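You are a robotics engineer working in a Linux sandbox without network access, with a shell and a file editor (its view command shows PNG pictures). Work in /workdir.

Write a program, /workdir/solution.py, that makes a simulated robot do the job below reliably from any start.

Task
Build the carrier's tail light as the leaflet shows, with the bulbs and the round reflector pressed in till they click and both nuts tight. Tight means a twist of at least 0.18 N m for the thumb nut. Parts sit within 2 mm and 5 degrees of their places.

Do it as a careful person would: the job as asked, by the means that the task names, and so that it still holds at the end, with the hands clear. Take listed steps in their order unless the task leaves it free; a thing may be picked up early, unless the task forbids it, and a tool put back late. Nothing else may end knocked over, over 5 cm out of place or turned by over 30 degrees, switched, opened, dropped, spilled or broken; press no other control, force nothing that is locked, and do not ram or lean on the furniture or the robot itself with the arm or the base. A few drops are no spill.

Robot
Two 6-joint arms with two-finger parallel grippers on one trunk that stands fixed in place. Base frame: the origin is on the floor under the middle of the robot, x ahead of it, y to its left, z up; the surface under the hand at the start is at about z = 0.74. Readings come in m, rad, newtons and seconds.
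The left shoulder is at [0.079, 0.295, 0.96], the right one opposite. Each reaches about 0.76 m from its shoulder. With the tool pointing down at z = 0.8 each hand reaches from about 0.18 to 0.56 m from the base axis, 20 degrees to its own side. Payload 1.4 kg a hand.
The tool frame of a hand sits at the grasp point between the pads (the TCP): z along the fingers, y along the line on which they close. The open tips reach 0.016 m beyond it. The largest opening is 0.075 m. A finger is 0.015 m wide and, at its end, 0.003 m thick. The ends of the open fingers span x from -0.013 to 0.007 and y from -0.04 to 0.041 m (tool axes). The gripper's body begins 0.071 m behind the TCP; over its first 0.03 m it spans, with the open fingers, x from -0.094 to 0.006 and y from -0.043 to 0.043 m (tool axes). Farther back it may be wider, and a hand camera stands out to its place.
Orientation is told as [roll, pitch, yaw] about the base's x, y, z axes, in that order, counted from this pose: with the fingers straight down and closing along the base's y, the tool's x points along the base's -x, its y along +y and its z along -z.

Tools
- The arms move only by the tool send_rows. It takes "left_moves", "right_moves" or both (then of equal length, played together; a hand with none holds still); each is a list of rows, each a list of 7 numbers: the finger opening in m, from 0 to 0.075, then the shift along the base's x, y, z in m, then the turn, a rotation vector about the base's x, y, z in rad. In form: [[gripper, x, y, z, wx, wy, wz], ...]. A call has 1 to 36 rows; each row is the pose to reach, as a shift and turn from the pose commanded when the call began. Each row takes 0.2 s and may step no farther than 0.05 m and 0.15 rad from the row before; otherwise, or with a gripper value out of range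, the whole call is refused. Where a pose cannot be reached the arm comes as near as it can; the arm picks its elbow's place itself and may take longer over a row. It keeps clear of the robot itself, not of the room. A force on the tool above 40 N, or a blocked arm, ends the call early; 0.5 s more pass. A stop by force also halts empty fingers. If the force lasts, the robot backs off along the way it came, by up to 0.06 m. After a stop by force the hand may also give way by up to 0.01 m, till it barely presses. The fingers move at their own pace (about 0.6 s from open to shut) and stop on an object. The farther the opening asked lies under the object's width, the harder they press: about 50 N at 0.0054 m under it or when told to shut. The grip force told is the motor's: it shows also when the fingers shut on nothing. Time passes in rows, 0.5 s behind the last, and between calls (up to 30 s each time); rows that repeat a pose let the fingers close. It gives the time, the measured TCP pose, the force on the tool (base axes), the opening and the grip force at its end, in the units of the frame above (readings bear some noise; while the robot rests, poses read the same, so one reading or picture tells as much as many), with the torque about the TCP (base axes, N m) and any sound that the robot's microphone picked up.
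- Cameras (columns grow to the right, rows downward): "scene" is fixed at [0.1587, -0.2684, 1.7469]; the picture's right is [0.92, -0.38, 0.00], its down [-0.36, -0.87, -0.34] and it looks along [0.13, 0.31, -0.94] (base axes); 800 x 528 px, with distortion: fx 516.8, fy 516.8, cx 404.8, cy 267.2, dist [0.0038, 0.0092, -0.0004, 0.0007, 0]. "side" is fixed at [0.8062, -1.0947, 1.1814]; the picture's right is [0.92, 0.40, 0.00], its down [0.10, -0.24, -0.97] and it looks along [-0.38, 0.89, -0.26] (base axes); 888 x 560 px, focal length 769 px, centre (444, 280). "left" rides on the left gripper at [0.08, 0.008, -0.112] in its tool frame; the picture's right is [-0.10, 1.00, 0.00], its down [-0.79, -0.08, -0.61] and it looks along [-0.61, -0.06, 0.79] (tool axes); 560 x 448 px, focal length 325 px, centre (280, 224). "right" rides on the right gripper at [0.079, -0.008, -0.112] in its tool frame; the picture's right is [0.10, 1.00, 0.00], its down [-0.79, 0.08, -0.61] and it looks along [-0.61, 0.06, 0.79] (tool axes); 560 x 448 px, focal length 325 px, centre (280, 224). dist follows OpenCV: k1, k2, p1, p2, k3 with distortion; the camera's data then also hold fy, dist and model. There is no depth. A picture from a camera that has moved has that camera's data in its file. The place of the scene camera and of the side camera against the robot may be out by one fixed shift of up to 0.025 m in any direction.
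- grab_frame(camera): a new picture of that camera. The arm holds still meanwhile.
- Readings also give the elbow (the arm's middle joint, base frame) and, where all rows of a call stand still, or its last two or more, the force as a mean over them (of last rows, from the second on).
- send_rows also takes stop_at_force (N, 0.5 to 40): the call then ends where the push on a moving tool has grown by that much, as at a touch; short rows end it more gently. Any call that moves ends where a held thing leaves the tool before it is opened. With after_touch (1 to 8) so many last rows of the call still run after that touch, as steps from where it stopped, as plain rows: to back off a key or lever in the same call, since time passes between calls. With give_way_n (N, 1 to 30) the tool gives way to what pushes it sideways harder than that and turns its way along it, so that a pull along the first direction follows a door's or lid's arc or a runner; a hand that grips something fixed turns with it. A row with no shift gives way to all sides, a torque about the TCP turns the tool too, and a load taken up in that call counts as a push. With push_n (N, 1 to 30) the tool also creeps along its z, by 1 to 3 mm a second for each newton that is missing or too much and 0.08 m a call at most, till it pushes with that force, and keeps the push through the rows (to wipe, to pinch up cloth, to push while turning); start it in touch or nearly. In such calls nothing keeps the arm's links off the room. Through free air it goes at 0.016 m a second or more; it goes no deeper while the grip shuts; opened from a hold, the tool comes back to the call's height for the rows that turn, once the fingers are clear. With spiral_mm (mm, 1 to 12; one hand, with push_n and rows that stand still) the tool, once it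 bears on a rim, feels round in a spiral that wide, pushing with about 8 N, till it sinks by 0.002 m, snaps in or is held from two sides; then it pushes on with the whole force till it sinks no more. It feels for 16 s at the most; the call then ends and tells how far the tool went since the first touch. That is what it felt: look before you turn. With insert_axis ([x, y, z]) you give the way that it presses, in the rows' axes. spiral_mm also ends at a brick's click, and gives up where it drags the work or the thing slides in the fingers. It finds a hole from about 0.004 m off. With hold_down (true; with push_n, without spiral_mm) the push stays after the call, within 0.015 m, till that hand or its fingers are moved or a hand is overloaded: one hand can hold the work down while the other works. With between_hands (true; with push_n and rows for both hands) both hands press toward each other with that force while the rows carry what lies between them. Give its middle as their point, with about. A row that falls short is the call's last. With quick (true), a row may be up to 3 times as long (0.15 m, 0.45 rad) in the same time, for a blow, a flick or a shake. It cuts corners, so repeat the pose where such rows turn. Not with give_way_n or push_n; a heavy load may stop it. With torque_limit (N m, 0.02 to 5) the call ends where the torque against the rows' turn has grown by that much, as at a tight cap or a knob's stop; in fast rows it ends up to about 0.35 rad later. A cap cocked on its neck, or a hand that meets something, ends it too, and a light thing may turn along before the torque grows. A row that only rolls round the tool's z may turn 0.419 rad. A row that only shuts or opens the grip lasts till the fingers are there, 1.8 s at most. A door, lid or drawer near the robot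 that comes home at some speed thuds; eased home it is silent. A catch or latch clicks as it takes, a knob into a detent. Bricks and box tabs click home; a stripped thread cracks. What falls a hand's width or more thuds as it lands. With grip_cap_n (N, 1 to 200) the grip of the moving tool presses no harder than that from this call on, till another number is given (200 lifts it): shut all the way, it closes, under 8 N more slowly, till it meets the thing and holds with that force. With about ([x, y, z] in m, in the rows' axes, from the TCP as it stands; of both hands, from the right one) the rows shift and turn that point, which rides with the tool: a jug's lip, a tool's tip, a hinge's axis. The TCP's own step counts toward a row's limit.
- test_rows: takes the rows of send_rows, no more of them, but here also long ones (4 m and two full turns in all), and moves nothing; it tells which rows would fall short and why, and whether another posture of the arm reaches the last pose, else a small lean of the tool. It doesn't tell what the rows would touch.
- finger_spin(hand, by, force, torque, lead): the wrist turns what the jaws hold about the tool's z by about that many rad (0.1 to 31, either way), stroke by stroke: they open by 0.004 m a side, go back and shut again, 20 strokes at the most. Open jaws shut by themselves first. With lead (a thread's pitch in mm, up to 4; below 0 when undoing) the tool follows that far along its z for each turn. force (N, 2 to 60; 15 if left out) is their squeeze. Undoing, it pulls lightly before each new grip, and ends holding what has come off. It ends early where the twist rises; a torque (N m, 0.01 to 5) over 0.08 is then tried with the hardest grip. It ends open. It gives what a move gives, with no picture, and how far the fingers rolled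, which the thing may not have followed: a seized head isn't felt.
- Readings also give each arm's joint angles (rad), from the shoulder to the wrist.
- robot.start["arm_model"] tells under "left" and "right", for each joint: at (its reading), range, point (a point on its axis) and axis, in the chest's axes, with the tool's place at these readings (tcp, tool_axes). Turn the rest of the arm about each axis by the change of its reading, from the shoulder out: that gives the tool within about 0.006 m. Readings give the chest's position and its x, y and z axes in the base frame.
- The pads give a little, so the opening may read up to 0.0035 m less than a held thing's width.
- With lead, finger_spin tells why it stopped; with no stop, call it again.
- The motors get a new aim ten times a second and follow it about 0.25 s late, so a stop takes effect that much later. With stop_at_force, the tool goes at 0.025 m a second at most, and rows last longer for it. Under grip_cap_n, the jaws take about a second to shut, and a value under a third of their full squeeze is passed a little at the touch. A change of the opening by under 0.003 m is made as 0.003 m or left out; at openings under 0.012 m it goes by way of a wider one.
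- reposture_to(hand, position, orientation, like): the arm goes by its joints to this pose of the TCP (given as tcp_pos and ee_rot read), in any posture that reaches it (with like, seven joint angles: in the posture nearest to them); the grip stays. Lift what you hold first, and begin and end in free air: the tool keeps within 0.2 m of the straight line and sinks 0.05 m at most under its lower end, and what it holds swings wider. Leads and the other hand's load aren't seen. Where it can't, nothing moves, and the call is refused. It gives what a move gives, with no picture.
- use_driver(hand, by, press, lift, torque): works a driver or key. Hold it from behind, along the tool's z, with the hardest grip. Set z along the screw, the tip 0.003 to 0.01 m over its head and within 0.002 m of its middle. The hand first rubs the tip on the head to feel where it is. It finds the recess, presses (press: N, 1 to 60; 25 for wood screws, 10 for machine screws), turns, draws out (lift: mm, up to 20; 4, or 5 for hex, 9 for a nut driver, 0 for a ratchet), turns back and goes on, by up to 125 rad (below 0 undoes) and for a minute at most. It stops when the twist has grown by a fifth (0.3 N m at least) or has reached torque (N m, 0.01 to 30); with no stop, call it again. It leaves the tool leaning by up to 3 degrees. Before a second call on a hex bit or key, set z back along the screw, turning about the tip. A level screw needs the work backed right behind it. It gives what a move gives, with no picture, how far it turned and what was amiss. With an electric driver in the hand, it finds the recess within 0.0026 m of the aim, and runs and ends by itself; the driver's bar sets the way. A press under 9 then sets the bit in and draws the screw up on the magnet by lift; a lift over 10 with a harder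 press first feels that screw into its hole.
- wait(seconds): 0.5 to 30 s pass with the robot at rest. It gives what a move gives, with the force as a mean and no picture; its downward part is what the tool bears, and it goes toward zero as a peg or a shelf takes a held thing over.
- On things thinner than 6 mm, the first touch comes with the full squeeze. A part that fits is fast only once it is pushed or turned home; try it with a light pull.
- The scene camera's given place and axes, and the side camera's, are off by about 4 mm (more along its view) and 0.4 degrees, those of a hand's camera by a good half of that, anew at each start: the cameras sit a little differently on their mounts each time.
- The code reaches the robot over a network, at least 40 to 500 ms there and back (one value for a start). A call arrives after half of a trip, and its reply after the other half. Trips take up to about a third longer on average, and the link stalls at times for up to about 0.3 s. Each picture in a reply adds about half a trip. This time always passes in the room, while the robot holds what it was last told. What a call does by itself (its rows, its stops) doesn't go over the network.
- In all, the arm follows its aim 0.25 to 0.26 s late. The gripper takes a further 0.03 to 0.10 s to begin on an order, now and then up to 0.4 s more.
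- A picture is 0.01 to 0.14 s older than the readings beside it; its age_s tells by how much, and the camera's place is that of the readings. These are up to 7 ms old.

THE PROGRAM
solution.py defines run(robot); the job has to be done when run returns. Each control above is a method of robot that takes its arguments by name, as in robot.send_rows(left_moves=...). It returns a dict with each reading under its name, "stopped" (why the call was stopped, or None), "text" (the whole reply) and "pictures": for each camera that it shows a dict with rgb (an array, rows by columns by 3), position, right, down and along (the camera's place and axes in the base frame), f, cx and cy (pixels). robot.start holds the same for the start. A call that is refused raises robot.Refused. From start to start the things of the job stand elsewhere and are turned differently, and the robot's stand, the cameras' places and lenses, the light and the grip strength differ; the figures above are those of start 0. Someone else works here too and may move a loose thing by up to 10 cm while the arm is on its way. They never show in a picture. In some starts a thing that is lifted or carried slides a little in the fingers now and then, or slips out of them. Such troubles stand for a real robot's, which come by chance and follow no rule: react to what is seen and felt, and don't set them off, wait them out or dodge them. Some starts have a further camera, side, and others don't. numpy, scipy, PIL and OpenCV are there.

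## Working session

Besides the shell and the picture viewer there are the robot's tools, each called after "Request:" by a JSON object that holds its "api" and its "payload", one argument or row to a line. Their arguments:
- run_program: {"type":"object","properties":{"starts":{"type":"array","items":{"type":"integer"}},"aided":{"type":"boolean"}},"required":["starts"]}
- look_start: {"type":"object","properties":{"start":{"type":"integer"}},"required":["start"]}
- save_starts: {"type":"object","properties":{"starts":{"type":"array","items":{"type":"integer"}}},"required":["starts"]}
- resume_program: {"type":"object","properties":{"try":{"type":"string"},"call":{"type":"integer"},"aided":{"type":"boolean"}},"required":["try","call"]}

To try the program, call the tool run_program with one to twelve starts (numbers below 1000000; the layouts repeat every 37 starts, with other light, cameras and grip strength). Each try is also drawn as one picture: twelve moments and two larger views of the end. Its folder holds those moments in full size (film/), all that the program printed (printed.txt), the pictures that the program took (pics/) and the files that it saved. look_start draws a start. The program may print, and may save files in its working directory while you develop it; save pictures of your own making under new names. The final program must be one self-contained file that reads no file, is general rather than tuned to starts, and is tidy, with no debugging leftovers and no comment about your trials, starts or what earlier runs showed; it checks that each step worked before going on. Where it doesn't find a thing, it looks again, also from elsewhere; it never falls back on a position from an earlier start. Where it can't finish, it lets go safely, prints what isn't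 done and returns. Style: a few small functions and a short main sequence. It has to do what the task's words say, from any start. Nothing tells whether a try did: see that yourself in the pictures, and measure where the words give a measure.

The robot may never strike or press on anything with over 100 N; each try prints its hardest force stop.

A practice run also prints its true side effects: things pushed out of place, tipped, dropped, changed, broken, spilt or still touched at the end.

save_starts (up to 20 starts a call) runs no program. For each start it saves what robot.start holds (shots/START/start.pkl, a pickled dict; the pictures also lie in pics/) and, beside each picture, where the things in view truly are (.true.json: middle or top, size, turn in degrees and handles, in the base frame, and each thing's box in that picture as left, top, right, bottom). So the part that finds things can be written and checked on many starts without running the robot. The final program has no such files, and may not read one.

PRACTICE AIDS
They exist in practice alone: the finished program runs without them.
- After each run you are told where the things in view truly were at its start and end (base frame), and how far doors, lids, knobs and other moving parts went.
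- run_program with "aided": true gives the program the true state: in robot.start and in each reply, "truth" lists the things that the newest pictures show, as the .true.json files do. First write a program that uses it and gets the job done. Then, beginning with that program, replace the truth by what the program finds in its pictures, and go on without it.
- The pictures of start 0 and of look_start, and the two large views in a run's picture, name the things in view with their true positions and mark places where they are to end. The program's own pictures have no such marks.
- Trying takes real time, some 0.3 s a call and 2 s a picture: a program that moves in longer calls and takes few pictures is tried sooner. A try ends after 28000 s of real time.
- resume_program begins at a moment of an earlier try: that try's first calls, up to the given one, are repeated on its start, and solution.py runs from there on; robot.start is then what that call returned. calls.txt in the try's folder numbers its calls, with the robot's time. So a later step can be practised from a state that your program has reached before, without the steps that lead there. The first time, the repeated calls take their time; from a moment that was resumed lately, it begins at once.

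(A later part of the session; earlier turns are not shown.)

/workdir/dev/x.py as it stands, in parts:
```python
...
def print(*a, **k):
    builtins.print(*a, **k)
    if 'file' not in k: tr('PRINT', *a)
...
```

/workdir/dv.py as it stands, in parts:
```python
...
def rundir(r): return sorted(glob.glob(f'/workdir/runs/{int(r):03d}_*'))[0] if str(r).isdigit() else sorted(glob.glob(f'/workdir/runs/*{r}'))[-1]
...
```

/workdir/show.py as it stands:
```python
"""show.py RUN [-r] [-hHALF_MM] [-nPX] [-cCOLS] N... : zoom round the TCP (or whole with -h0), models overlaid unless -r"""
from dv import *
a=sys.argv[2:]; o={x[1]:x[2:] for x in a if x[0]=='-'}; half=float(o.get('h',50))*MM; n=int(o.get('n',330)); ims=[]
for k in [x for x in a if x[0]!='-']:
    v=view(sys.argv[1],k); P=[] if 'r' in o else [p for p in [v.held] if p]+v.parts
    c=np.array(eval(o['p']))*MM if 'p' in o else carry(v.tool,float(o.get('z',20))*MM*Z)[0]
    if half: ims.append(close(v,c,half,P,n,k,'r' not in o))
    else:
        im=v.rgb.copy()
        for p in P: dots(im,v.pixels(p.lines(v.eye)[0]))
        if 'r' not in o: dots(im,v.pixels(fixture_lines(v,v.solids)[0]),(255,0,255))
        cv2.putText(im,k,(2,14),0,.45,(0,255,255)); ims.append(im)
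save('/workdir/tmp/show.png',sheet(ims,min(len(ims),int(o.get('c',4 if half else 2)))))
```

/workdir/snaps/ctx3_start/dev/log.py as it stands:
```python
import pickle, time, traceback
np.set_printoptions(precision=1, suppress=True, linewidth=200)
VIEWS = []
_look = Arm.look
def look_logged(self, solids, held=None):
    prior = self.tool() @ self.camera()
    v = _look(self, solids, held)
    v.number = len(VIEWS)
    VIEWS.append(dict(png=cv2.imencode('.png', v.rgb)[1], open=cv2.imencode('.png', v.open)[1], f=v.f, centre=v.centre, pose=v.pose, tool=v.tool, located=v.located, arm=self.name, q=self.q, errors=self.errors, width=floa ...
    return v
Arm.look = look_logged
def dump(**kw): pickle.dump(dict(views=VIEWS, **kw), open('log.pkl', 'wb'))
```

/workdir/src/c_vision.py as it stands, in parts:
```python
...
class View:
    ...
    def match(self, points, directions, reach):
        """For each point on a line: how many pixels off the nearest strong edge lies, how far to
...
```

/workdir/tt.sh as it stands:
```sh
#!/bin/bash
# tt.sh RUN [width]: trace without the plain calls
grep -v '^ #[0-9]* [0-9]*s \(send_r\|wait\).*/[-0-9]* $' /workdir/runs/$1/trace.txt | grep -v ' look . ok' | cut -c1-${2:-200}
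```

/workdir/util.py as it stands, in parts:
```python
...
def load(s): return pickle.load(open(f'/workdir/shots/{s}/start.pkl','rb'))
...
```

```bash
cd /workdir && ./tt.sh 029_start14 210 | grep -v ' look \|step \[\|approached' | awk '/CHECKPOINT.*lens5/{p=1} /CHECKPOINT.*lens3/{exit} p' | head -48; ./tt.sh 029_start14 210 | grep -v ' look \|step \[\|approached' | awk '/CHECKPOINT 1355/{p=1} p' | head -70
```

```text
CHECKPOINT 1043 lens5 cpu 96
   examined lens red [-148.4 -216.0 773.6] tilt 1 belief 0.71 moved 0.9 ['lens[-148.0 -216.0 773.0] t0 z[0.749, 0.797]']
PLAN lens[-148.7 -215.9 749.6] ax(0.6 -0.3) red -> lens[0.0 -112.0 763.0] ax(0.0 0.0) right cost 0.1 lean 0 width 45 tool z [-0.01, 0.0, -1.0]
   hover belief lens 0.77 [-148.0 -216.1 773.5]
   in hand lens[-2.7 -0.1 44.5] ax(0.3 0.2) moved [-0.3 0.1 0.4] belief 0.67  mid [-142.0 -216.0 806.3] tilt 1 ['lens[-142.0 -216.0 806.0] t1 z[0.782, 0.831]']
   in hand lens[-2.2 -0.1 44.4] ax(-0.2 0.3) moved [0.3 -0.0 -0.1] belief 0.56  mid [1.6 -114.1 827.1] tilt 0 ['lens[2.0 -114.0 826.0] t0 z[0.802, 0.851]']
   in hand lens[-2.2 -0.1 44.4] ax(-0.2 0.3) moved [0.0 0.0 -0.0] belief 0.63  mid [0.8 -111.6 796.2] tilt 0 ['lens[1.0 -112.0 795.0] t0 z[0.771, 0.82]']
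   touched down from [-0.2 0.0 0.5] miss [-0.0 0.2 0.2] 
   inserted lens calls 23
CHECKPOINT 1085 lens5 cpu 98
   examined lens red [0.0 -111.4 787.4] tilt 0 belief 0.69 moved 0.5 ['lens[0.0 -112.0 787.0] t0 z[0.763, 0.811]']
CHECKPOINT 1090 lens4 cpu 99
   examined lens red [-156.3 69.6 773.3] tilt 0 belief 0.68 moved 1.1 ['lens[-156.0 70.0 773.0] t0 z[0.749, 0.797]']
PLAN lens[-156.4 69.6 749.3] ax(0.2 0.1) red -> lens[0.0 0.0 763.0] ax(0.0 0.0) right cost 0.1 lean 0 width 45 tool z [-0.0, -0.0, -1.0]
   hover belief lens 0.73 [-156.3 69.7 773.4]
   in hand lens[-1.5 -0.3 45.3] ax(-0.6 0.8) moved [-0.3 0.1 -0.0] belief 0.73  mid [-156.0 71.5 803.3] tilt 0 ['lens[-156.0 71.0 803.0] t1 z[0.779, 0.827]']
   in hand lens[-1.5 -0.2 44.8] ax(-1.5 0.6) moved [-0.4 0.0 -0.5] belief 0.58  mid [-4.2 -1.4 826.7] tilt 1 ['lens[-4.0 -2.0 826.0] t0 z[0.802, 0.85]']
   in hand lens[-1.9 -0.1 44.8] ax(-1.1 0.5) moved [-0.2 0.1 -0.0] belief 0.53  mid [0.0 -0.8 794.5] tilt 0 ['lens[0.0 -1.0 794.0] t1 z[0.769, 0.818]']
   touched down from [0.2 0.1 1.0] miss [-0.1 -0.0 0.5] 
   inserted lens calls 28
CHECKPOINT 1139 lens4 cpu 101
   examined lens red [0.1 -0.0 787.5] tilt 0 belief 0.68 moved 1.0 ['lens[0.0 0.0 787.0] t0 z[0.763, 0.811]']
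CHECKPOINT 1355 bezel1 cpu 110
   examined bezel  [0.4 1.2 777.4] tilt 0 belief 0.59 moved 1.2 ['bezel[0.0 0.0 770.0] t0 z[0.766, 0.775]']
PLAN bezel[0.4 1.2 772.9] ax(-0.2 -0.4)  -> bezel[0.0 0.0 766.0] ax(0.0 0.0) right cost 1.0 lean -5 width 58 tool z [0.0, 0.09, -1.0]
   hover belief bezel 0.58 [0.4 1.1 777.3]
PRINT trying again: the fingers missed the bezel
CHECKPOINT 1377 bezel1 cpu 111
   examined bezel  [0.9 1.8 778.3] tilt 0 belief 0.52 moved 1.2 ['bezel[0.0 0.0 770.0] t0 z[0.766, 0.775]']
PLAN bezel[1.0 1.8 773.8] ax(-0.1 0.0)  -> bezel[0.0 0.0 766.0] ax(0.0 0.0) right cost 1.6 lean 10 width 58 tool z [0.0, 0.17, -0.98]
   hover belief bezel 0.68 [-1.1 1.3 778.2]
 #1394 1623s send_r r n3 [2.8 0.5 36.0]  tcp[472.4 -79.6 807.8] F[-0.2 -1.1 -0.1] T0.00 w45.4/57 stopped in row 3 (right hand): the held thing left the tool; the commanded pose is now the measured one
PRINT trying again: stopped in row 3 (right hand): the held thing left the tool; the commanded pose is now the measured one
   in hand bezel[-2.6 0.1 16.4] ax(9.2 -0.4) moved [-0.1 0.0 -0.5] belief 0.11 OFF 23.1 mid [-2.6 -1.2 819.1] tilt 1 ['bezel[-2.0 -1.0 796.0] t1 z[0.789, 0.802]']
   in hand bezel[-3.9 -0.3 24.7] ax(9.7 -0.4) moved [-1.3 -0.3 8.3] belief 0.16 OFF 13.3 mid [-157.8 -84.9 770.1] tilt 1 ['bezel[-160.0 -86.0 757.0] t0 z[0.752, 0.761]']
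   touched down from [-0.2 1.3 4.4] [-0.2 1.3 3.9] miss [0.2 2.3 3.3] [-0.1 2.3 3.4] BLOCKED
CHECKPOINT 1410 bezel1 cpu 112
   examined bezel  [-159.9 -88.5 758.9] tilt 2 belief 0.41 moved 1.6 ['bezel[-160.0 -87.0 756.0] t0 z[0.752, 0.761]']
PLAN bezel[-159.8 -88.4 754.4] ax(-1.1 -1.6)  -> bezel[0.0 0.0 766.0] ax(0.0 0.0) right cost 1.6 lean 0 width 58 tool z [0.02, 0.03, -1.0]
   hover belief bezel 0.56 [-157.8 -87.0 758.9]
   in hand bezel[55.5 -0.4 17.8] ax(-0.2 -1.0) moved [-0.3 0.1 -0.7] belief 0.54 OFF 4.6 mid [-156.4 -87.2 787.6] tilt 2 ['bezel[-159.0 -86.0 784.0] t0 z[0.779, 0.789]']
   in hand bezel[54.7 1.7 21.5] ax(0.9 -1.2) moved [0.4 -0.7 0.2] belief 0.38 OFF 3.4 mid [-2.5 -1.8 817.4] tilt 3 ['bezel[-5.0 0.0 819.0] t3 z[0.808, 0.831]']
   in hand bezel[56.1 -0.1 19.9] ax(0.4 -1.4) moved [-0.3 0.8 -0.1] belief 0.46  mid [1.8 -1.5 825.4] tilt 0 ['bezel[1.0 0.0 827.0] t2 z[0.821, 0.833]']
   in hand bezel[56.1 -0.0 19.8] ax(0.4 -1.5) moved [-0.0 0.1 -0.0] belief 0.46  mid [-1.0 -0.9 816.7] tilt 1 ['bezel[-2.0 0.0 818.0] t2 z[0.811, 0.825]']
   touched down from [-1.1 0.3 41.1] [-0.8 0.3 39.8] miss [-0.9 1.6 1.7] [0.6 1.6 -0.0] 
   inserted bezel calls 28
CHECKPOINT 1454 bezel1 cpu 114
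   examined bezel  [-0.2 -1.1 772.9] tilt 1 belief 0.49 moved 2.1 ['bezel[-1.0 0.0 770.0] t0 z[0.766, 0.775]']
PLAN bezel[-0.1 -1.0 768.4] ax(-0.5 -1.3)  -> bezel[0.0 0.0 766.0] ax(0.0 0.0) right cost 1.8 lean 0 width 58 tool z [0.01, 0.02, -1.0]
   hover belief bezel 0.53 [0.5 -1.1 773.0]
   in hand bezel[-56.6 -0.3 18.5] ax(-1.5 -0.6) moved [0.1 1.0 2.2] belief 0.56  mid [-0.0 -1.6 799.2] tilt 0 ['bezel[-1.0 0.0 799.0] t0 z[0.794, 0.805]']
   in hand bezel[-56.6 -0.3 18.6] ax(-1.6 -0.7) moved [-0.1 -0.0 0.1] belief 0.57  mid [-0.7 -0.3 831.1] tilt 0 ['bezel[-1.0 1.0 831.0] t1 z[0.826, 0.837]']
   in hand bezel[-56.7 -0.4 18.6] ax(-1.7 -0.7) moved [-0.0 -0.1 0.0] belief 0.59  mid [1.3 1.0 814.7] tilt 0 ['bezel[1.0 2.0 815.0] t0 z[0.81, 0.82]']
   touched down from [-1.2 -1.4 39.8] [-0.8 -1.4 42.0] miss [-1.4 -0.8 0.0] [-0.2 -0.8 2.0] 
   inserted bezel calls 26
CHECKPOINT 1501 bezel1 cpu 115
   examined bezel  [-0.2 1.6 772.6] tilt 2 belief 0.50 moved 2.7 ['bezel[-1.0 0.0 770.0] t0 z[0.766, 0.775]']
PLAN bezel[-0.2 1.4 768.1] ax(0.3 1.5)  -> bezel[0.0 0.0 766.0] ax(0.0 0.0) right cost 1.8 lean 0 width 58 tool z [-0.01, -0.03, -1.0]
   hover belief bezel 0.59 [1.3 1.6 772.7]
   in hand bezel[-56.9 1.1 20.3] ax(0.1 -1.1) moved [-0.0 0.7 3.0] belief 0.54  mid [0.9 0.8 795.9] tilt 1 ['bezel[0.0 0.0 797.0] t0 z[0.792, 0.802]']
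   in hand bezel[-55.7 1.1 20.1] ax(0.4 -1.1) moved [1.2 -0.0 -0.2] belief 0.55  mid [-1.3 -2.1 822.5] tilt 0 ['bezel[-3.0 -1.0 824.0] t0 z[0.819, 0.828]']
   in hand bezel[-55.6 1.1 20.0] ax(0.3 -1.1) moved [0.1 0.0 -0.1] belief 0.57  mid [-1.5 -0.8 816.3] tilt 1 ['bezel[-2.0 0.0 817.0] t1 z[0.81, 0.825]']
   touched down from [-1.8 -0.2 42.3] [-1.9 -0.2 39.3] miss [-1.3 -1.5 3.6] [-0.9 -1.5 -0.6] 
   inserted bezel calls 26
CHECKPOINT 1555 bezel1 cpu 117
   examined bezel  [-0.6 -0.5 773.3] tilt 0 belief 0.51 moved 1.9 ['bezel[-1.0 -1.0 770.0] t0 z[0.766, 0.775]']
PLAN bezel[-0.6 -0.5 768.8] ax(0.2 0.4)  -> bezel[0.0 0.0 766.0] ax(0.0 0.0) right cost 1.8 lean 0 width 58 tool z [-0.0, -0.01, -1.0]
   hover belief bezel 0.55 [1.2 -0.4 773.5]
   in hand bezel[-55.7 -0.1 22.7] ax(-1.0 -0.8) moved [0.5 0.7 4.2] belief 0.57  mid [-0.2 -1.6 793.5] tilt 1 ['bezel[-1.0 -1.0 795.0] t1 z[0.79, 0.8]']
   in hand bezel[-55.6 -0.0 22.3] ax(-0.7 -0.9) moved [0.1 0.0 -0.4] belief 0.59  mid [-0.9 -1.8 827.2] tilt 0 ['bezel[-2.0 -1.0 828.0] t1 z[0.822, 0.834]']
   in hand bezel[-55.6 0.0 22.2] ax(-0.7 -0.9) moved [0.0 0.0 -0.1] belief 0.56  mid [0.1 -0.7 816.1] tilt 1 ['bezel[-1.0 0.0 817.0] t1 z[0.81, 0.824]']
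   touched down from [-0.7 -0.6 42.1] [-0.4 -0.6 39.7] miss [-0.5 -0.7 0.7] [-0.3 -0.7 -1.0] 
   inserted bezel calls 19
CHECKPOINT 1599 bezel1 cpu 118
   examined bezel  [-0.3 -1.3 771.1] tilt 0 belief 0.43 moved 0.6 ['bezel[-1.0 -1.0 770.0] t0 z[0.766, 0.775]']
CHECKPOINT 1604 nut2 cpu 119
   examined nut brass [82.9 -264.0 758.4] tilt 1 belief 0.70 moved 0.3 []
PLAN nut[82.8 -264.1 748.9] ax(0.6 0.6) brass -> nut[0.0 -168.0 775.0] ax(0.0 0.0) right cost 0.4 lean 0 width 24 tool z [-0.01, -0.01, -1.0]
   hover belief nut 0.59 [82.7 -264.1 758.4]
   in hand nut[-0.5 0.2 22.2] ax(0.5 -0.1) moved [0.4 0.2 0.3] belief 0.54  mid [84.1 -262.9 786.4] tilt 1 []
   in hand nut[-0.6 0.3 22.2] ax(1.6 -0.0) moved [0.1 0.1 -0.1] belief 0.49  mid [-2.6 -166.5 807.4] tilt 1 []
   in hand nut[-0.6 0.3 22.1] ax(1.6 0.1) moved [0.0 -0.0 -0.0] belief 0.43  mid [0.1 -167.8 799.4] tilt 1 []
   touched down from [-0.4 0.2 -0.6] miss [-0.3 0.0 -0.5] 
   inserted nut calls 18
CHECKPOINT 1642 nut2 cpu 120
   examined nut brass [-0.3 -168.1 790.2] tilt 1 belief 0.69 moved 0.6 []
   TWIST 0.36
   examined nut brass [-0.5 -168.0 784.2] tilt 0 belief 0.75 moved 6.0 []
PRINT nut tightened with 0.36 N m
CHECKPOINT 1761 nut1 cpu 124
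   examined nut brass [210.8 -290.2 749.1] tilt 1 belief 0.64 moved 1.1 []
PLAN nut[210.6 -290.2 739.6] ax(0.8 0.2) brass -> nut[-110.0 80.0 749.0] ax(0.0 0.0) right cost 2.3 lean -45 width 24 tool z [0.66, -0.24, -0.72]
```

```bash
cd /workdir && grep -n 'look' runs/029_start14/trace.txt | awk -F'#' '{split($2,a," "); if (a[1]>1295 && a[1]<1362) print}' | cut -c1-130; ./py show.py 029_start14 -h0 -c3 1297 1299 1300 1357 1359 1361
```

```text
1612: #1297 look l ok tool [105.3 113.1 824.9] corr [-0.4 -0.6 -2.0] n 113 0.91
1617: #1300 look r ok tool [103.5 -34.1 807.4] corr [5.3 0.1 0.7] n 43 0.83
1623: #1303 look r ok tool [64.3 91.1 852.9] corr [-5.9 0.9 -1.1] n 143 0.84
1625: #1305 look r ok tool [91.7 -99.3 820.9] corr [-0.5 -1.2 1.0] n 68 0.84
1629: #1307 look r ok tool [95.4 -28.2 806.5] corr [-0.7 0.8 0.1] n 41 0.62
1652: #1328 look r UNLOCATED tool [95.2 -34.3 799.3] corr [0.0 0.0 0.0] n 82 0.14
1655: #1330 look r ok tool [0.4 -39.0 835.2] corr [0.2 -2.1 -1.4] n 136 0.92
1664: #1337 look r ok tool [0.6 -32.6 829.8] corr [0.4 0.1 0.6] n 113 0.91
1691: #1358 look r ok tool [4.4 103.1 881.7] corr [0.6 0.0 0.6] n 221 0.79
1693: #1360 look r ok tool [-0.3 -125.1 872.4] corr [0.9 -1.2 -0.4] n 213 0.84Traceback (most recent call last):
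  File "/workdir/show.py", line 5, in <module>
    v=view(sys.argv[1],k); P=[] if 'r' in o else [p for p in [v.held] if p]+v.parts
  File "/workdir/dv.py", line 48, in view
    v=unpack(pickle.load(open(f'{rundir(r)}/views/{n}.pkl','rb'))); v.parts=[Part(*p) for p in v.d['parts']]; v.held=v.d['held'] and Part(v.d['held'][0],v.tool@v.d['held'][1]); v.solids=v.d['solids']; return v
                         ~~~~^^^^^^^^^^^^^^^^^^^^^^^^^^^^^^^^^^^
FileNotFoundError: [Errno 2] No such file or directory: '/workdir/runs/029_start14/views/1299.pkl'
```

```bash
cd /workdir && ./py show.py 029_start14 -h0 -c3 1297 1300 1307 1328 1358 1360
```

```text
(no output)
```

View /workdir/tmp/show.png

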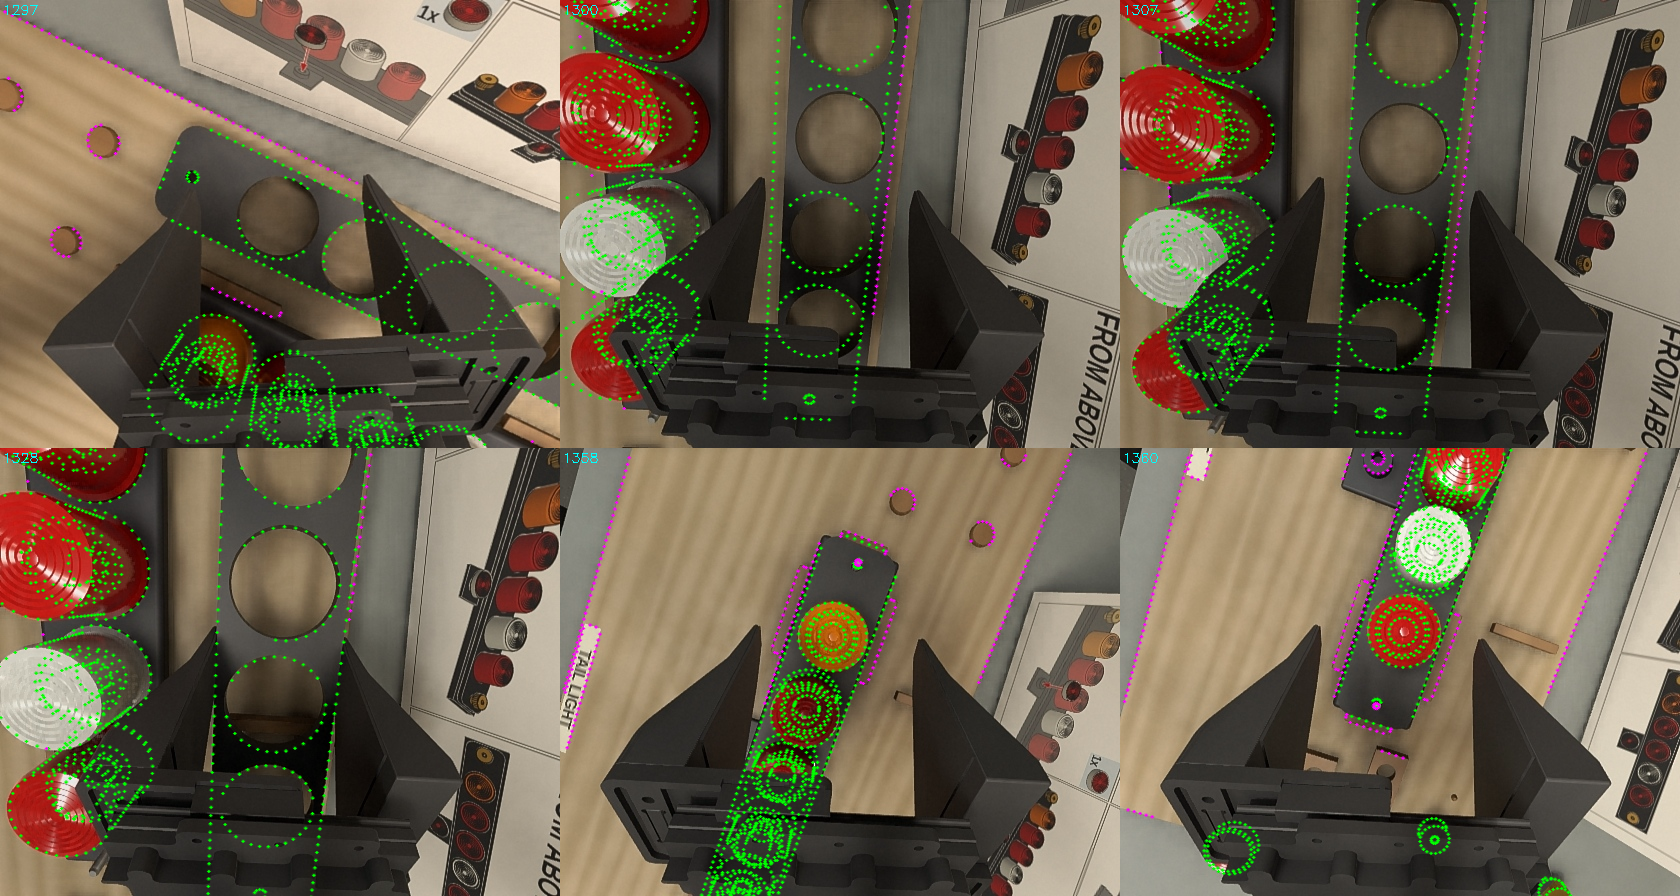

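```bash
cd /workdir && f() { grep -v ' #[0-9]* [0-9]*s \|step \[\|approached\|CHECKP' runs/029_start$1/trace.txt | grep -B$3 -A${4:-0} "$2" | cut -c1-200; echo; }; f 14 'cup is not where' 3 | head -24; f 14 'did not click' 6 3;  f 8 'bulb sits wrong' 5 4; f 14 'nut is not where' 3;  f 9 'nut is not where' 3 | head -10
```

```text
PLAN cup[93.0 267.0 749.0] ax(0.1 0.1) chrome -> cup[0.0 -56.0 769.0] ax(0.0 0.0) left cost 1.1 lean -30 width 37 tool z [0.43, -0.25, -0.87]
 #207 look l UNLOCATED tool [93.6 267.6 807.4] corr [0.0 0.0 0.0] n 149 0.22
   hover belief cup 0.08 [94.0 267.6 760.1]
PRINT trying again: the cup is not where it was
--
PLAN cup[93.4 267.3 748.7] ax(0.2 0.2) chrome -> cup[0.0 -112.0 769.0] ax(0.0 0.0) left cost 1.8 lean -40 width 37 tool z [0.55, 0.32, -0.77]
 #264 look l UNLOCATED tool [92.2 263.4 807.0] corr [0.0 0.0 0.0] n 64 0.61
   hover belief cup 0.01 [94.0 267.3 759.7]
PRINT trying again: the cup is not where it was
--
PLAN cup[93.2 267.2 748.4] ax(0.2 0.3) chrome -> cup[0.0 -112.0 769.0] ax(0.0 0.0) left cost 1.8 lean -40 width 37 tool z [0.41, -0.5, -0.76]
 #272 look l UNLOCATED tool [90.5 271.4 800.9] corr [0.0 0.0 0.0] n 268 0.61
   hover belief cup 0.07 [93.1 265.9 759.5]
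PRINT trying again: the cup is not where it was
--
PLAN cup[101.4 264.8 749.7] ax(0.3 0.2) chrome -> cup[-100.0 120.0 749.0] ax(0.0 0.0) left cost 1.6 lean -15 width 37 tool z [0.25, -0.05, -0.97]
 #285 look l UNLOCATED tool [84.7 270.2 790.5] corr [0.0 0.0 0.0] n 77 0.77
   hover belief cup 0.00 [100.9 264.8 760.7]
PRINT trying again: the cup is not where it was

   touched down from [0.3 -0.2 5.6] miss [0.8 -0.8 0.1] 
   inserted bulb calls 33
 #882 look l ok tool [7.6 64.1 847.3] corr [-2.3 2.8 -0.5] n 158 0.77
 #886 look l ok tool [-5.5 100.6 822.9] corr [-5.0 3.8 -3.9] n 127 0.83
   examined bulb white [-0.2 55.7 788.8] tilt 1 belief 0.66 moved 0.5 ['bulb[0.0 56.0 788.0] t0 z[0.77, 0.806]']
 #891 look r ok tool [2.0 52.6 839.1] corr [0.6 0.3 0.6] n 172 0.79
PRINT trying again: the bulb did not click
FIND False
 #909 look l ok tool [-56.3 68.2 975.5] corr [8.0 -10.0 5.3] n 379 0.86
 #912 look l ok tool [-183.8 93.2 969.5] corr [-0.6 0.0 -2.1] n 161 0.94

PLAN bulb[-140.1 1.2 750.0] ax(0.4 -1.2) white -> bulb[0.0 112.0 769.0] ax(0.0 0.0) left cost 1.0 lean 0 width 19 tool z [-0.01, 0.02, -1.0]
 #621 look l ok tool [-137.5 1.0 821.2] corr [-0.5 -1.0 0.2] n 181 0.98
   hover belief bulb 0.56 [-140.3 1.4 768.0]
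 #633 look l ok tool [-139.7 2.3 814.4] corr [1.3 0.2 -0.6] n 183 0.93
   in hand bulb[-1.3 -0.1 35.7] ax(-1.2 0.2) moved [-0.0 -0.0 -0.1] belief 0.36  mid [-138.6 1.3 796.7] tilt 2 ['bulb[-139.0 2.0 796.0] t0 z[0.778, 0.814]']
PRINT trying again: the bulb sits wrong in the hand
 #635 look l ok tool [-139.7 2.3 814.4] corr [0.4 0.1 -0.1] n 183 0.93
   in hand bulb[-1.1 -0.1 35.4] ax(-1.0 0.2) moved [0.2 0.0 -0.3] belief 0.42  mid [-138.7 1.4 797.0] tilt 1 ['bulb[-139.0 2.0 796.0] t0 z[0.778, 0.814]']
 #637 look l ok tool [-143.0 1.5 798.7] corr [-0.2 0.5 0.4] n 98 0.90
   in hand bulb[-1.7 -0.3 36.4] ax(-1.0 0.5) moved [-0.5 -0.2 1.0] belief 0.55  mid [-140.7 1.1 780.3] tilt 5 ['bulb[-141.0 2.0 781.0] t4 z[0.762, 0.8]']

PLAN nut[-105.0 82.2 749.6] ax(-0.4 -0.1) brass -> nut[0.0 168.0 775.0] ax(0.0 0.0) left cost 0.2 lean 0 width 24 tool z [0.01, 0.0, -1.0]
 #1808 look l ok tool [-103.3 84.6 801.9] corr [2.9 -0.1 1.5] n 203 0.78
   hover belief nut 0.08 [-104.1 81.3 759.1]
PRINT trying again: the nut is not where it was

PLAN nut[137.8 -302.4 746.1] ax(62.2 -0.1) brass -> nut[-89.5 -210.0 761.2] ax(90.0 0.0) right cost 2.2 lean -85 width 24 tool z [0.39, -0.0, -0.92]
 #618 look r UNLOCATED tool [144.3 -303.8 792.1] corr [0.0 0.0 0.0] n 31 0.95
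   hover belief nut 0.04 [145.8 -301.7 750.5]
PRINT trying again: the nut is not where it was
--
PLAN nut[137.7 -302.2 746.6] ax(62.4 -0.3) brass -> nut[-89.5 -210.0 761.2] ax(90.0 0.0) right cost 2.2 lean -90 width 24 tool z [0.46, -0.0, -0.89]
 #643 look r UNLOCATED tool [143.2 -302.5 793.4] corr [0.0 0.0 0.0] n 31 0.92
   hover belief nut 0.00 [146.5 -302.7 751.0]
PRINT trying again: the nut is not where it was
--
```

```bash
cd /workdir && cat > tmp/l1.py <<'E'
from dv import *
import re
run,a,b=sys.argv[1],int(sys.argv[2]),int(sys.argv[3]); arm=sys.argv[4]
for l in open(rundir(run)+'/trace.txt'):
    m=re.match(r' #(\d+) look (\w) (.*)',l)
    if m and a<=int(m[1])<=b and m[2]==arm:
        D=pickle.load(open(f'{rundir(run)}/views/{m[1]}.pkl','rb')); e=D['errors']*1e3
        print(m[1],re.sub(r'tool \[.*?\] ','',m[3]),'q',np.round(D['q'],1),'base',e[:6].round().astype(int),'mnt',e[6:12].round().astype(int),'zero',e[12:17].round().astype(int))
E
./py tmp/l1.py 029_start14 0 330 l | cut -c1-190 | sed 's/  */ /g'; grep -c UNLOC runs/029_*/trace.txt
```

```text
6 ok corr [8.7 6.0 -12.5] n 466 0.85 q [-0.9 0.9 0.9 -0. 0.2 -1.7] base [ 20 -18 -7 5 -15 3] mnt [0 0 2 1 0 0] zero [ 0 3 -124 26 -28]
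8 ok corr [-1.0 0.2 -1.4] n 177 0.93 q [-1.2 1.2 1.2 0. 0.2 -1.1] base [ 20 -19 -8 8 -17 5] mnt [0 1 2 2 1 0] zero [ 1 3 -125 20 -32]
10 ok corr [4.6 -1.2 -0.6] n 81 0.73 q [-0.5 1.4 1.5 0. 0.1 -0.5] base [ 24 -16 -8 8 -11 -4] mnt [-2 0 1 2 0 0] zero [ 2 3 -125 27 -24]
13 ok corr [-0.1 -0.2 -0.1] n 172 0.86 q [-0.3 1. 1. -0.1 0.1 -0.7] base [ 24 -17 -7 10 -9 -4] mnt [-2 -1 1 1 0 0] zero [ 2 2 -125 29 -23]
17 ok corr [-0.4 0.1 -1.9] n 174 0.88 q [-0.3 0.8 0.6 0. 0.2 -1.5] base [ 23 -16 -7 9 -7 -5] mnt [-2 -1 1 1 0 0] zero [ 1 2 -121 31 -20]
21 ok corr [-1.9 2.2 -0.9] n 57 0.93 q [-0.5 0.7 0.6 0.1 0.5 -1.9] base [ 21 -16 -6 9 -7 0] mnt [-3 -1 2 0 0 0] zero [ 1 3 -121 32 -25]
24 ok corr [-4.3 5.0 -1.1] n 168 0.90 q [-0.6 0.7 0.4 0.3 0.3 -1.6] base [ 18 -11 -6 9 -6 0] mnt [-3 -2 1 0 0 0] zero [ 1 3 -122 25 -23]
27 ok corr [4.9 -4.9 1.5] n 410 0.84 q [-0.9 0.7 0.6 0.1 0.5 -1.7] base [ 21 -18 -9 7 -7 1] mnt [-1 -2 -1 1 -1 0] zero [ 0 2 -125 31 -25]
29 ok corr [1.3 -0.8 0.5] n 451 0.86 q [-0.9 0.9 0.8 -0. 0.2 -1.4] base [ 21 -18 -10 6 -9 1] mnt [-1 -2 -1 0 -2 0] zero [ 0 2 -124 33 -24]
52 ok corr [-5.8 0.6 2.9] n 112 0.89 q [-0.1 0.5 0.9 0. -0.4 0.6] base [ 15 -17 -8 7 -10 1] mnt [-1 -2 -1 0 -2 0] zero [ 1 2 -122 28 -28]
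54 ok corr [0.9 -0.9 1.3] n 117 0.75 q [-0.2 0.7 1. 0.2 -0.3 1.7] base [ 16 -18 -7 6 -11 1] mnt [ 0 -1 -1 0 -1 0] zero [ 1 2 -119 29 -27]
56 ok corr [5.6 2.0 -0.6] n 179 0.92 q [-0.4 0.8 1.3 0.6 -0. 0. ] base [ 21 -16 -7 6 -10 2] mnt [ 0 -1 0 0 -1 0] zero [ 1 2 -118 27 -25]
70 ok corr [0.2 -0.0 -1.4] n 177 0.92 q [-0.4 0.8 1.2 0.5 -0. 0. ] base [ 21 -16 -8 7 -10 2] mnt [ 0 -1 0 0 -1 0] zero [ 0 2 -118 27 -25]
72 ok corr [-0.7 -1.3 -0.5] n 193 0.83 q [-0.7 0.7 0.9 0.4 0. -1.2] base [ 21 -18 -8 8 -9 3] mnt [ 0 0 0 2 -4 0] zero [ 1 2 -123 27 -27]
82 ok corr [-0.6 -0.5 -0.5] n 128 0.77 q [-0.7 0.6 0.9 0.4 0. -1.2] base [ 21 -18 -7 9 -8 3] mnt [ 0 0 0 2 -4 0] zero [ 1 2 -122 27 -27]
90 ok corr [-0.3 3.7 1.0] n 169 0.82 q [-0.8 0.5 0.6 0.1 0.5 -1.2] base [ 22 -12 -5 9 -10 -9] mnt [ 0 0 2 3 -3 0] zero [ 0 2 -121 27 -15]
92 ok corr [-0.9 0.7 -0.7] n 166 0.83 q [-0.8 0.5 0.6 0.1 0.4 -0.3] base [ 21 -12 -5 9 -10 -9] mnt [ 0 0 3 3 -3 0] zero [ 1 2 -121 26 -16]
94 ok corr [-2.2 -0.6 -0.7] n 50 0.91 q [-0.4 0.5 0.7 0. 0.4 -0.8] base [ 20 -12 -7 8 -13 -5] mnt [ 0 0 2 2 -3 0] zero [ 0 2 -124 25 -20]
97 ok corr [-2.9 -1.1 0.2] n 98 0.80 q [-0.3 0.5 0.6 0.1 0.2 0.3] base [ 18 -11 -8 8 -14 -8] mnt [ 1 0 2 2 -3 0] zero [ 0 2 -125 24 -16]
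101 ok corr [2.8 -2.8 -0.2] n 108 0.89 q [-0.2 0.6 0.9 0.2 -0. 0. ] base [ 22 -12 -6 9 -14 -10] mnt [ 1 0 3 2 -3 0] zero [ 0 2 -126 23 -15]
121 ok corr [1.1 -1.2 -1.0] n 98 0.84 q [-0.2 0.6 0.9 0.3 -0. -0. ] base [ 23 -12 -6 9 -13 -11] mnt [ 1 0 4 3 -3 0] zero [ 1 1 -126 25 -14]
124 ok corr [0.8 -2.2 1.3] n 229 0.92 q [-0.8 0.7 0.9 0.4 0.1 -1.8] base [ 22 -13 -4 8 -12 -11] mnt [ 1 1 4 4 -3 0] zero [ -1 0 -125 27 -14]
131 ok corr [-0.2 -0.7 0.4] n 205 0.90 q [-0.8 0.7 0.9 0.5 0.1 -1.8] base [ 22 -13 -4 8 -12 -11] mnt [ 1 1 5 4 -3 0] zero [ -1 0 -125 27 -13]
146 ok corr [-1.6 2.6 -0.1] n 170 0.78 q [-0.9 0.4 0.5 0.1 0.5 -1.4] base [ 21 -10 -4 8 -13 -12] mnt [ 1 1 5 4 -3 0] zero [ -1 0 -124 27 -12]
148 ok corr [2.3 -3.2 0.0] n 151 0.85 q [-0.9 0.6 0.8 0.3 0.4 -0.7] base [ 23 -13 -4 8 -13 -12] mnt [ 1 1 5 4 -3 0] zero [ -1 0 -124 27 -13]
150 UNLOCATED corr [0.0 0.0 0.0] n 48 0.52 q [-0.2 0.9 1.5 0.3 -0. -0. ] base [ 23 -13 -4 8 -13 -12] mnt [ 1 1 5 4 -3 0] zero [ -1 0 -124 27 -13]
152 ok corr [0.5 -1.4 -0.5] n 37 0.99 q [-0.1 1. 1.7 0.4 -0.1 1.1] base [ 23 -13 -5 8 -13 -11] mnt [ 1 1 5 4 -2 0] zero [ -1 -1 -127 27 -14]
154 ok corr [0.7 -3.0 -0.5] n 45 0.70 q [-0.4 1.1 1.9 0.6 0.1 -0.6] base [ 23 -15 -6 7 -14 -8] mnt [ 1 1 5 3 -3 0] zero [ -1 -3 -130 27 -17]
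172 ok corr [0.3 -1.4 -0.3] n 63 0.74 q [-0.4 1.2 1.9 0.6 0.1 -0.6] base [ 23 -16 -6 6 -14 -6] mnt [ 0 1 5 3 -3 0] zero [ -2 -4 -131 27 -19]
174 ok corr [-2.5 1.9 0.4] n 195 0.89 q [-0.9 0.5 0.7 0.4 0.2 -1.9] base [ 21 -13 -6 6 -14 -7] mnt [ 0 1 5 3 -3 0] zero [ -2 -5 -133 27 -18]
188 ok corr [-0.7 0.3 -0.3] n 191 0.87 q [-0.9 0.5 0.7 0.4 0.2 -1.9] base [ 21 -13 -7 6 -15 -7] mnt [ 0 1 4 4 -3 0] zero [ -2 -5 -133 27 -18]
199 ok corr [0.4 -0.4 0.8] n 248 0.73 q [-1. 0.6 0.8 0.6 0.5 -1.9] base [ 21 -13 -7 6 -15 -8] mnt [ 0 1 4 4 -2 0] zero [ -2 -5 -132 27 -17]
201 ok corr [-0.4 -0.5 -0.5] n 132 0.84 q [-0.9 0.5 0.6 0.4 0.4 -0.9] base [ 21 -13 -7 6 -14 -8] mnt [ 0 1 4 4 -2 0] zero [ -2 -5 -132 27 -17]
203 ok corr [-2.9 1.2 0.3] n 94 0.80 q [-0.4 0.4 0.6 0.2 0.5 -1.3] base [ 20 -13 -8 7 -15 -5] mnt [ 0 0 4 4 -2 0] zero [ -2 -7 -135 27 -19]
205 ok corr [-9.0 1.5 -0.5] n 115 0.90 q [-0.4 0.4 0.5 0.1 0.4 -0.4] base [ 10 -11 -8 7 -15 -6] mnt [ 0 0 4 4 -2 0] zero [ -2 -7 -134 32 -18]
207 UNLOCATED corr [0.0 0.0 0.0] n 149 0.22 q [-0.2 0.9 1.3 1.1 -0.2 -0.3] base [ 10 -11 -8 7 -15 -6] mnt [ 0 0 4 4 -2 0] zero [ -2 -7 -134 32 -18]
210 ok corr [5.1 -3.2 0.7] n 35 0.88 q [-0.4 0.5 0.7 0.6 0.5 -1.6] base [ 15 -13 -8 6 -15 -8] mnt [ 0 1 5 4 -3 0] zero [ -2 -7 -134 34 -16]
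213 ok corr [-1.7 -2.1 -0.8] n 51 0.98 q [-0.1 0.6 0.6 0.5 -0.2 -1.9] base [ 14 -14 -8 6 -16 -8] mnt [ 0 1 6 4 -2 0] zero [ -1 -7 -137 33 -16]
216 UNLOCATED corr [0.0 0.0 0.0] n 39 0.12 q [-0.2 0.5 0.7 0.9 0.1 0.2] base [ 14 -14 -8 6 -16 -8] mnt [ 0 1 6 4 -2 0] zero [ -1 -7 -137 33 -16]
231 UNLOCATED corr [0.0 0.0 0.0] n 11 0.94 q [-0.2 0.5 0.7 1. 0.1 0.2] base [ 14 -14 -8 6 -16 -8] mnt [ 0 1 6 4 -2 0] zero [ -1 -7 -137 33 -16]
236 ok corr [0.3 2.3 0.3] n 141 0.64 q [-0.8 0.5 0.7 0.9 -0. -0. ] base [ 14 -12 -7 4 -13 -10] mnt [ 0 1 6 2 -3 0] zero [ -1 -8 -137 37 -10]
246 ok corr [1.1 0.7 0.7] n 136 0.69 q [-0.8 0.6 0.8 0.9 -0. -0. ] base [ 14 -12 -7 3 -12 -10] mnt [ 0 1 6 1 -3 0] zero [ -1 -8 -137 39 -8]
256 ok corr [7.8 -0.6 -2.0] n 134 0.79 q [-1. 0.4 0.6 0.5 0.5 -1.5] base [ 23 -14 -6 3 -11 -7] mnt [ 0 1 6 1 -3 0] zero [ -1 -8 -149 22 -13]
258 ok corr [2.6 0.2 2.4] n 286 0.85 q [-0.9 0.7 1. 0.9 0.1 -0.6] base [ 20 -15 -5 5 -10 0] mnt [-1 2 5 1 -4 0] zero [ -1 -8 -143 25 -22]
260 ok corr [-3.6 2.1 0.8] n 93 0.83 q [-0.4 0.4 0.6 0.2 0.5 -1.3] base [ 16 -14 -5 6 -12 3] mnt [-1 2 5 1 -3 0] zero [ -1 -8 -142 22 -23]
262 ok corr [-4.3 -1.2 -1.4] n 114 0.72 q [-0.4 0.4 0.5 0.1 0.4 -0.4] base [ 14 -15 -6 5 -11 2] mnt [ 1 1 5 0 -3 0] zero [ -2 -8 -140 24 -23]
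264 UNLOCATED corr [0.0 0.0 0.0] n 64 0.61 q [-0.3 0.9 1.4 1.2 0.5 0.8] base [ 14 -15 -6 5 -11 2] mnt [ 1 1 5 0 -3 0] zero [ -2 -8 -140 24 -23]
268 ok corr [4.8 -3.1 0.2] n 98 0.81 q [-0.5 0.5 0.8 0.4 0.6 -0.9] base [ 19 -16 -6 6 -10 0] mnt [ 1 1 4 0 -3 0] zero [ -1 -8 -140 25 -21]
270 ok corr [-0.1 -2.1 -1.5] n 82 0.80 q [-0.3 0.6 0.9 0.5 0.2 -1.7] base [ 19 -17 -7 4 -11 0] mnt [ 1 2 5 0 -3 0] zero [ -1 -7 -142 25 -21]
272 UNLOCATED corr [0.0 0.0 0.0] n 268 0.61 q [-0.1 0.9 1.5 1.3 -0.5 -0.6] base [ 19 -17 -7 4 -11 0] mnt [ 1 2 5 0 -3 0] zero [ -1 -7 -142 25 -21]
275 ok corr [-2.8 1.2 0.1] n 101 0.86 q [-0.4 0.4 0.6 0.2 0.5 -1.3] base [ 16 -15 -7 4 -11 0] mnt [ 1 2 5 0 -3 0] zero [ -1 -8 -141 25 -21]
280 UNLOCATED corr [0.0 0.0 0.0] n 125 0.80 q [-0.4 0.3 0.4 0.1 0.4 -0.4] base [ 16 -15 -7 4 -11 0] mnt [ 1 2 5 0 -3 0] zero [ -1 -8 -141 25 -21]
285 UNLOCATED corr [0.0 0.0 0.0] n 77 0.77 q [-0.2 0.6 0.8 0.6 -0. 0. ] base [ 16 -15 -7 4 -11 0] mnt [ 1 2 5 0 -3 0] zero [ -1 -8 -141 25 -21]
290 ok corr [0.0 -0.9 -0.6] n 101 0.88 q [-0.5 0.4 0.6 0.2 0.6 -0.9] base [ 16 -16 -7 5 -10 -1] mnt [ 1 2 4 0 -3 0] zero [ 0 -7 -141 26 -20]
292 ok corr [1.6 -1.7 -0.3] n 80 0.84 q [-0.3 0.6 0.8 0.4 0.2 -1.8] base [ 18 -17 -7 4 -11 -1] mnt [ 1 2 4 0 -3 0] zero [ 0 -7 -141 25 -21]
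294 ok corr [0.4 -1.1 0.0] n 111 0.85 q [-0.3 0.6 0.9 0.4 0. -1.7] base [ 17 -18 -7 5 -10 1] mnt [ 1 2 4 0 -2 0] zero [ 1 -7 -139 25 -23]
310 ok corr [0.6 -0.3 -0.3] n 93 0.84 q [-0.3 0.6 0.9 0.4 0. -1.7] base [ 17 -18 -7 5 -10 2] mnt [ 1 2 5 0 -2 0] zero [ 1 -7 -138 25 -24]
312 ok corr [3.5 -1.5 -1.2] n 141 0.60 q [-0.8 0.7 1.2 0.5 0. -0.3] base [ 17 -20 -9 6 -10 7] mnt [ 0 2 5 1 -2 0] zero [ 4 -7 -138 24 -31]
330 ok corr [1.5 0.8 0.8] n 82 0.84 q [-0.9 0.5 0.8 -0. 0.3 -0.6] base [ 18 -20 -9 4 -11 6] mnt [ 0 2 5 1 -2 0] zero [ 5 -6 -141 26 -29]
runs/029_start10/trace.txt:11
runs/029_start11/trace.txt:12
runs/029_start12/trace.txt:9
runs/029_start14/trace.txt:18
runs/029_start7/trace.txt:9
runs/029_start8/trace.txt:11
runs/029_start9/trace.txt:15
```

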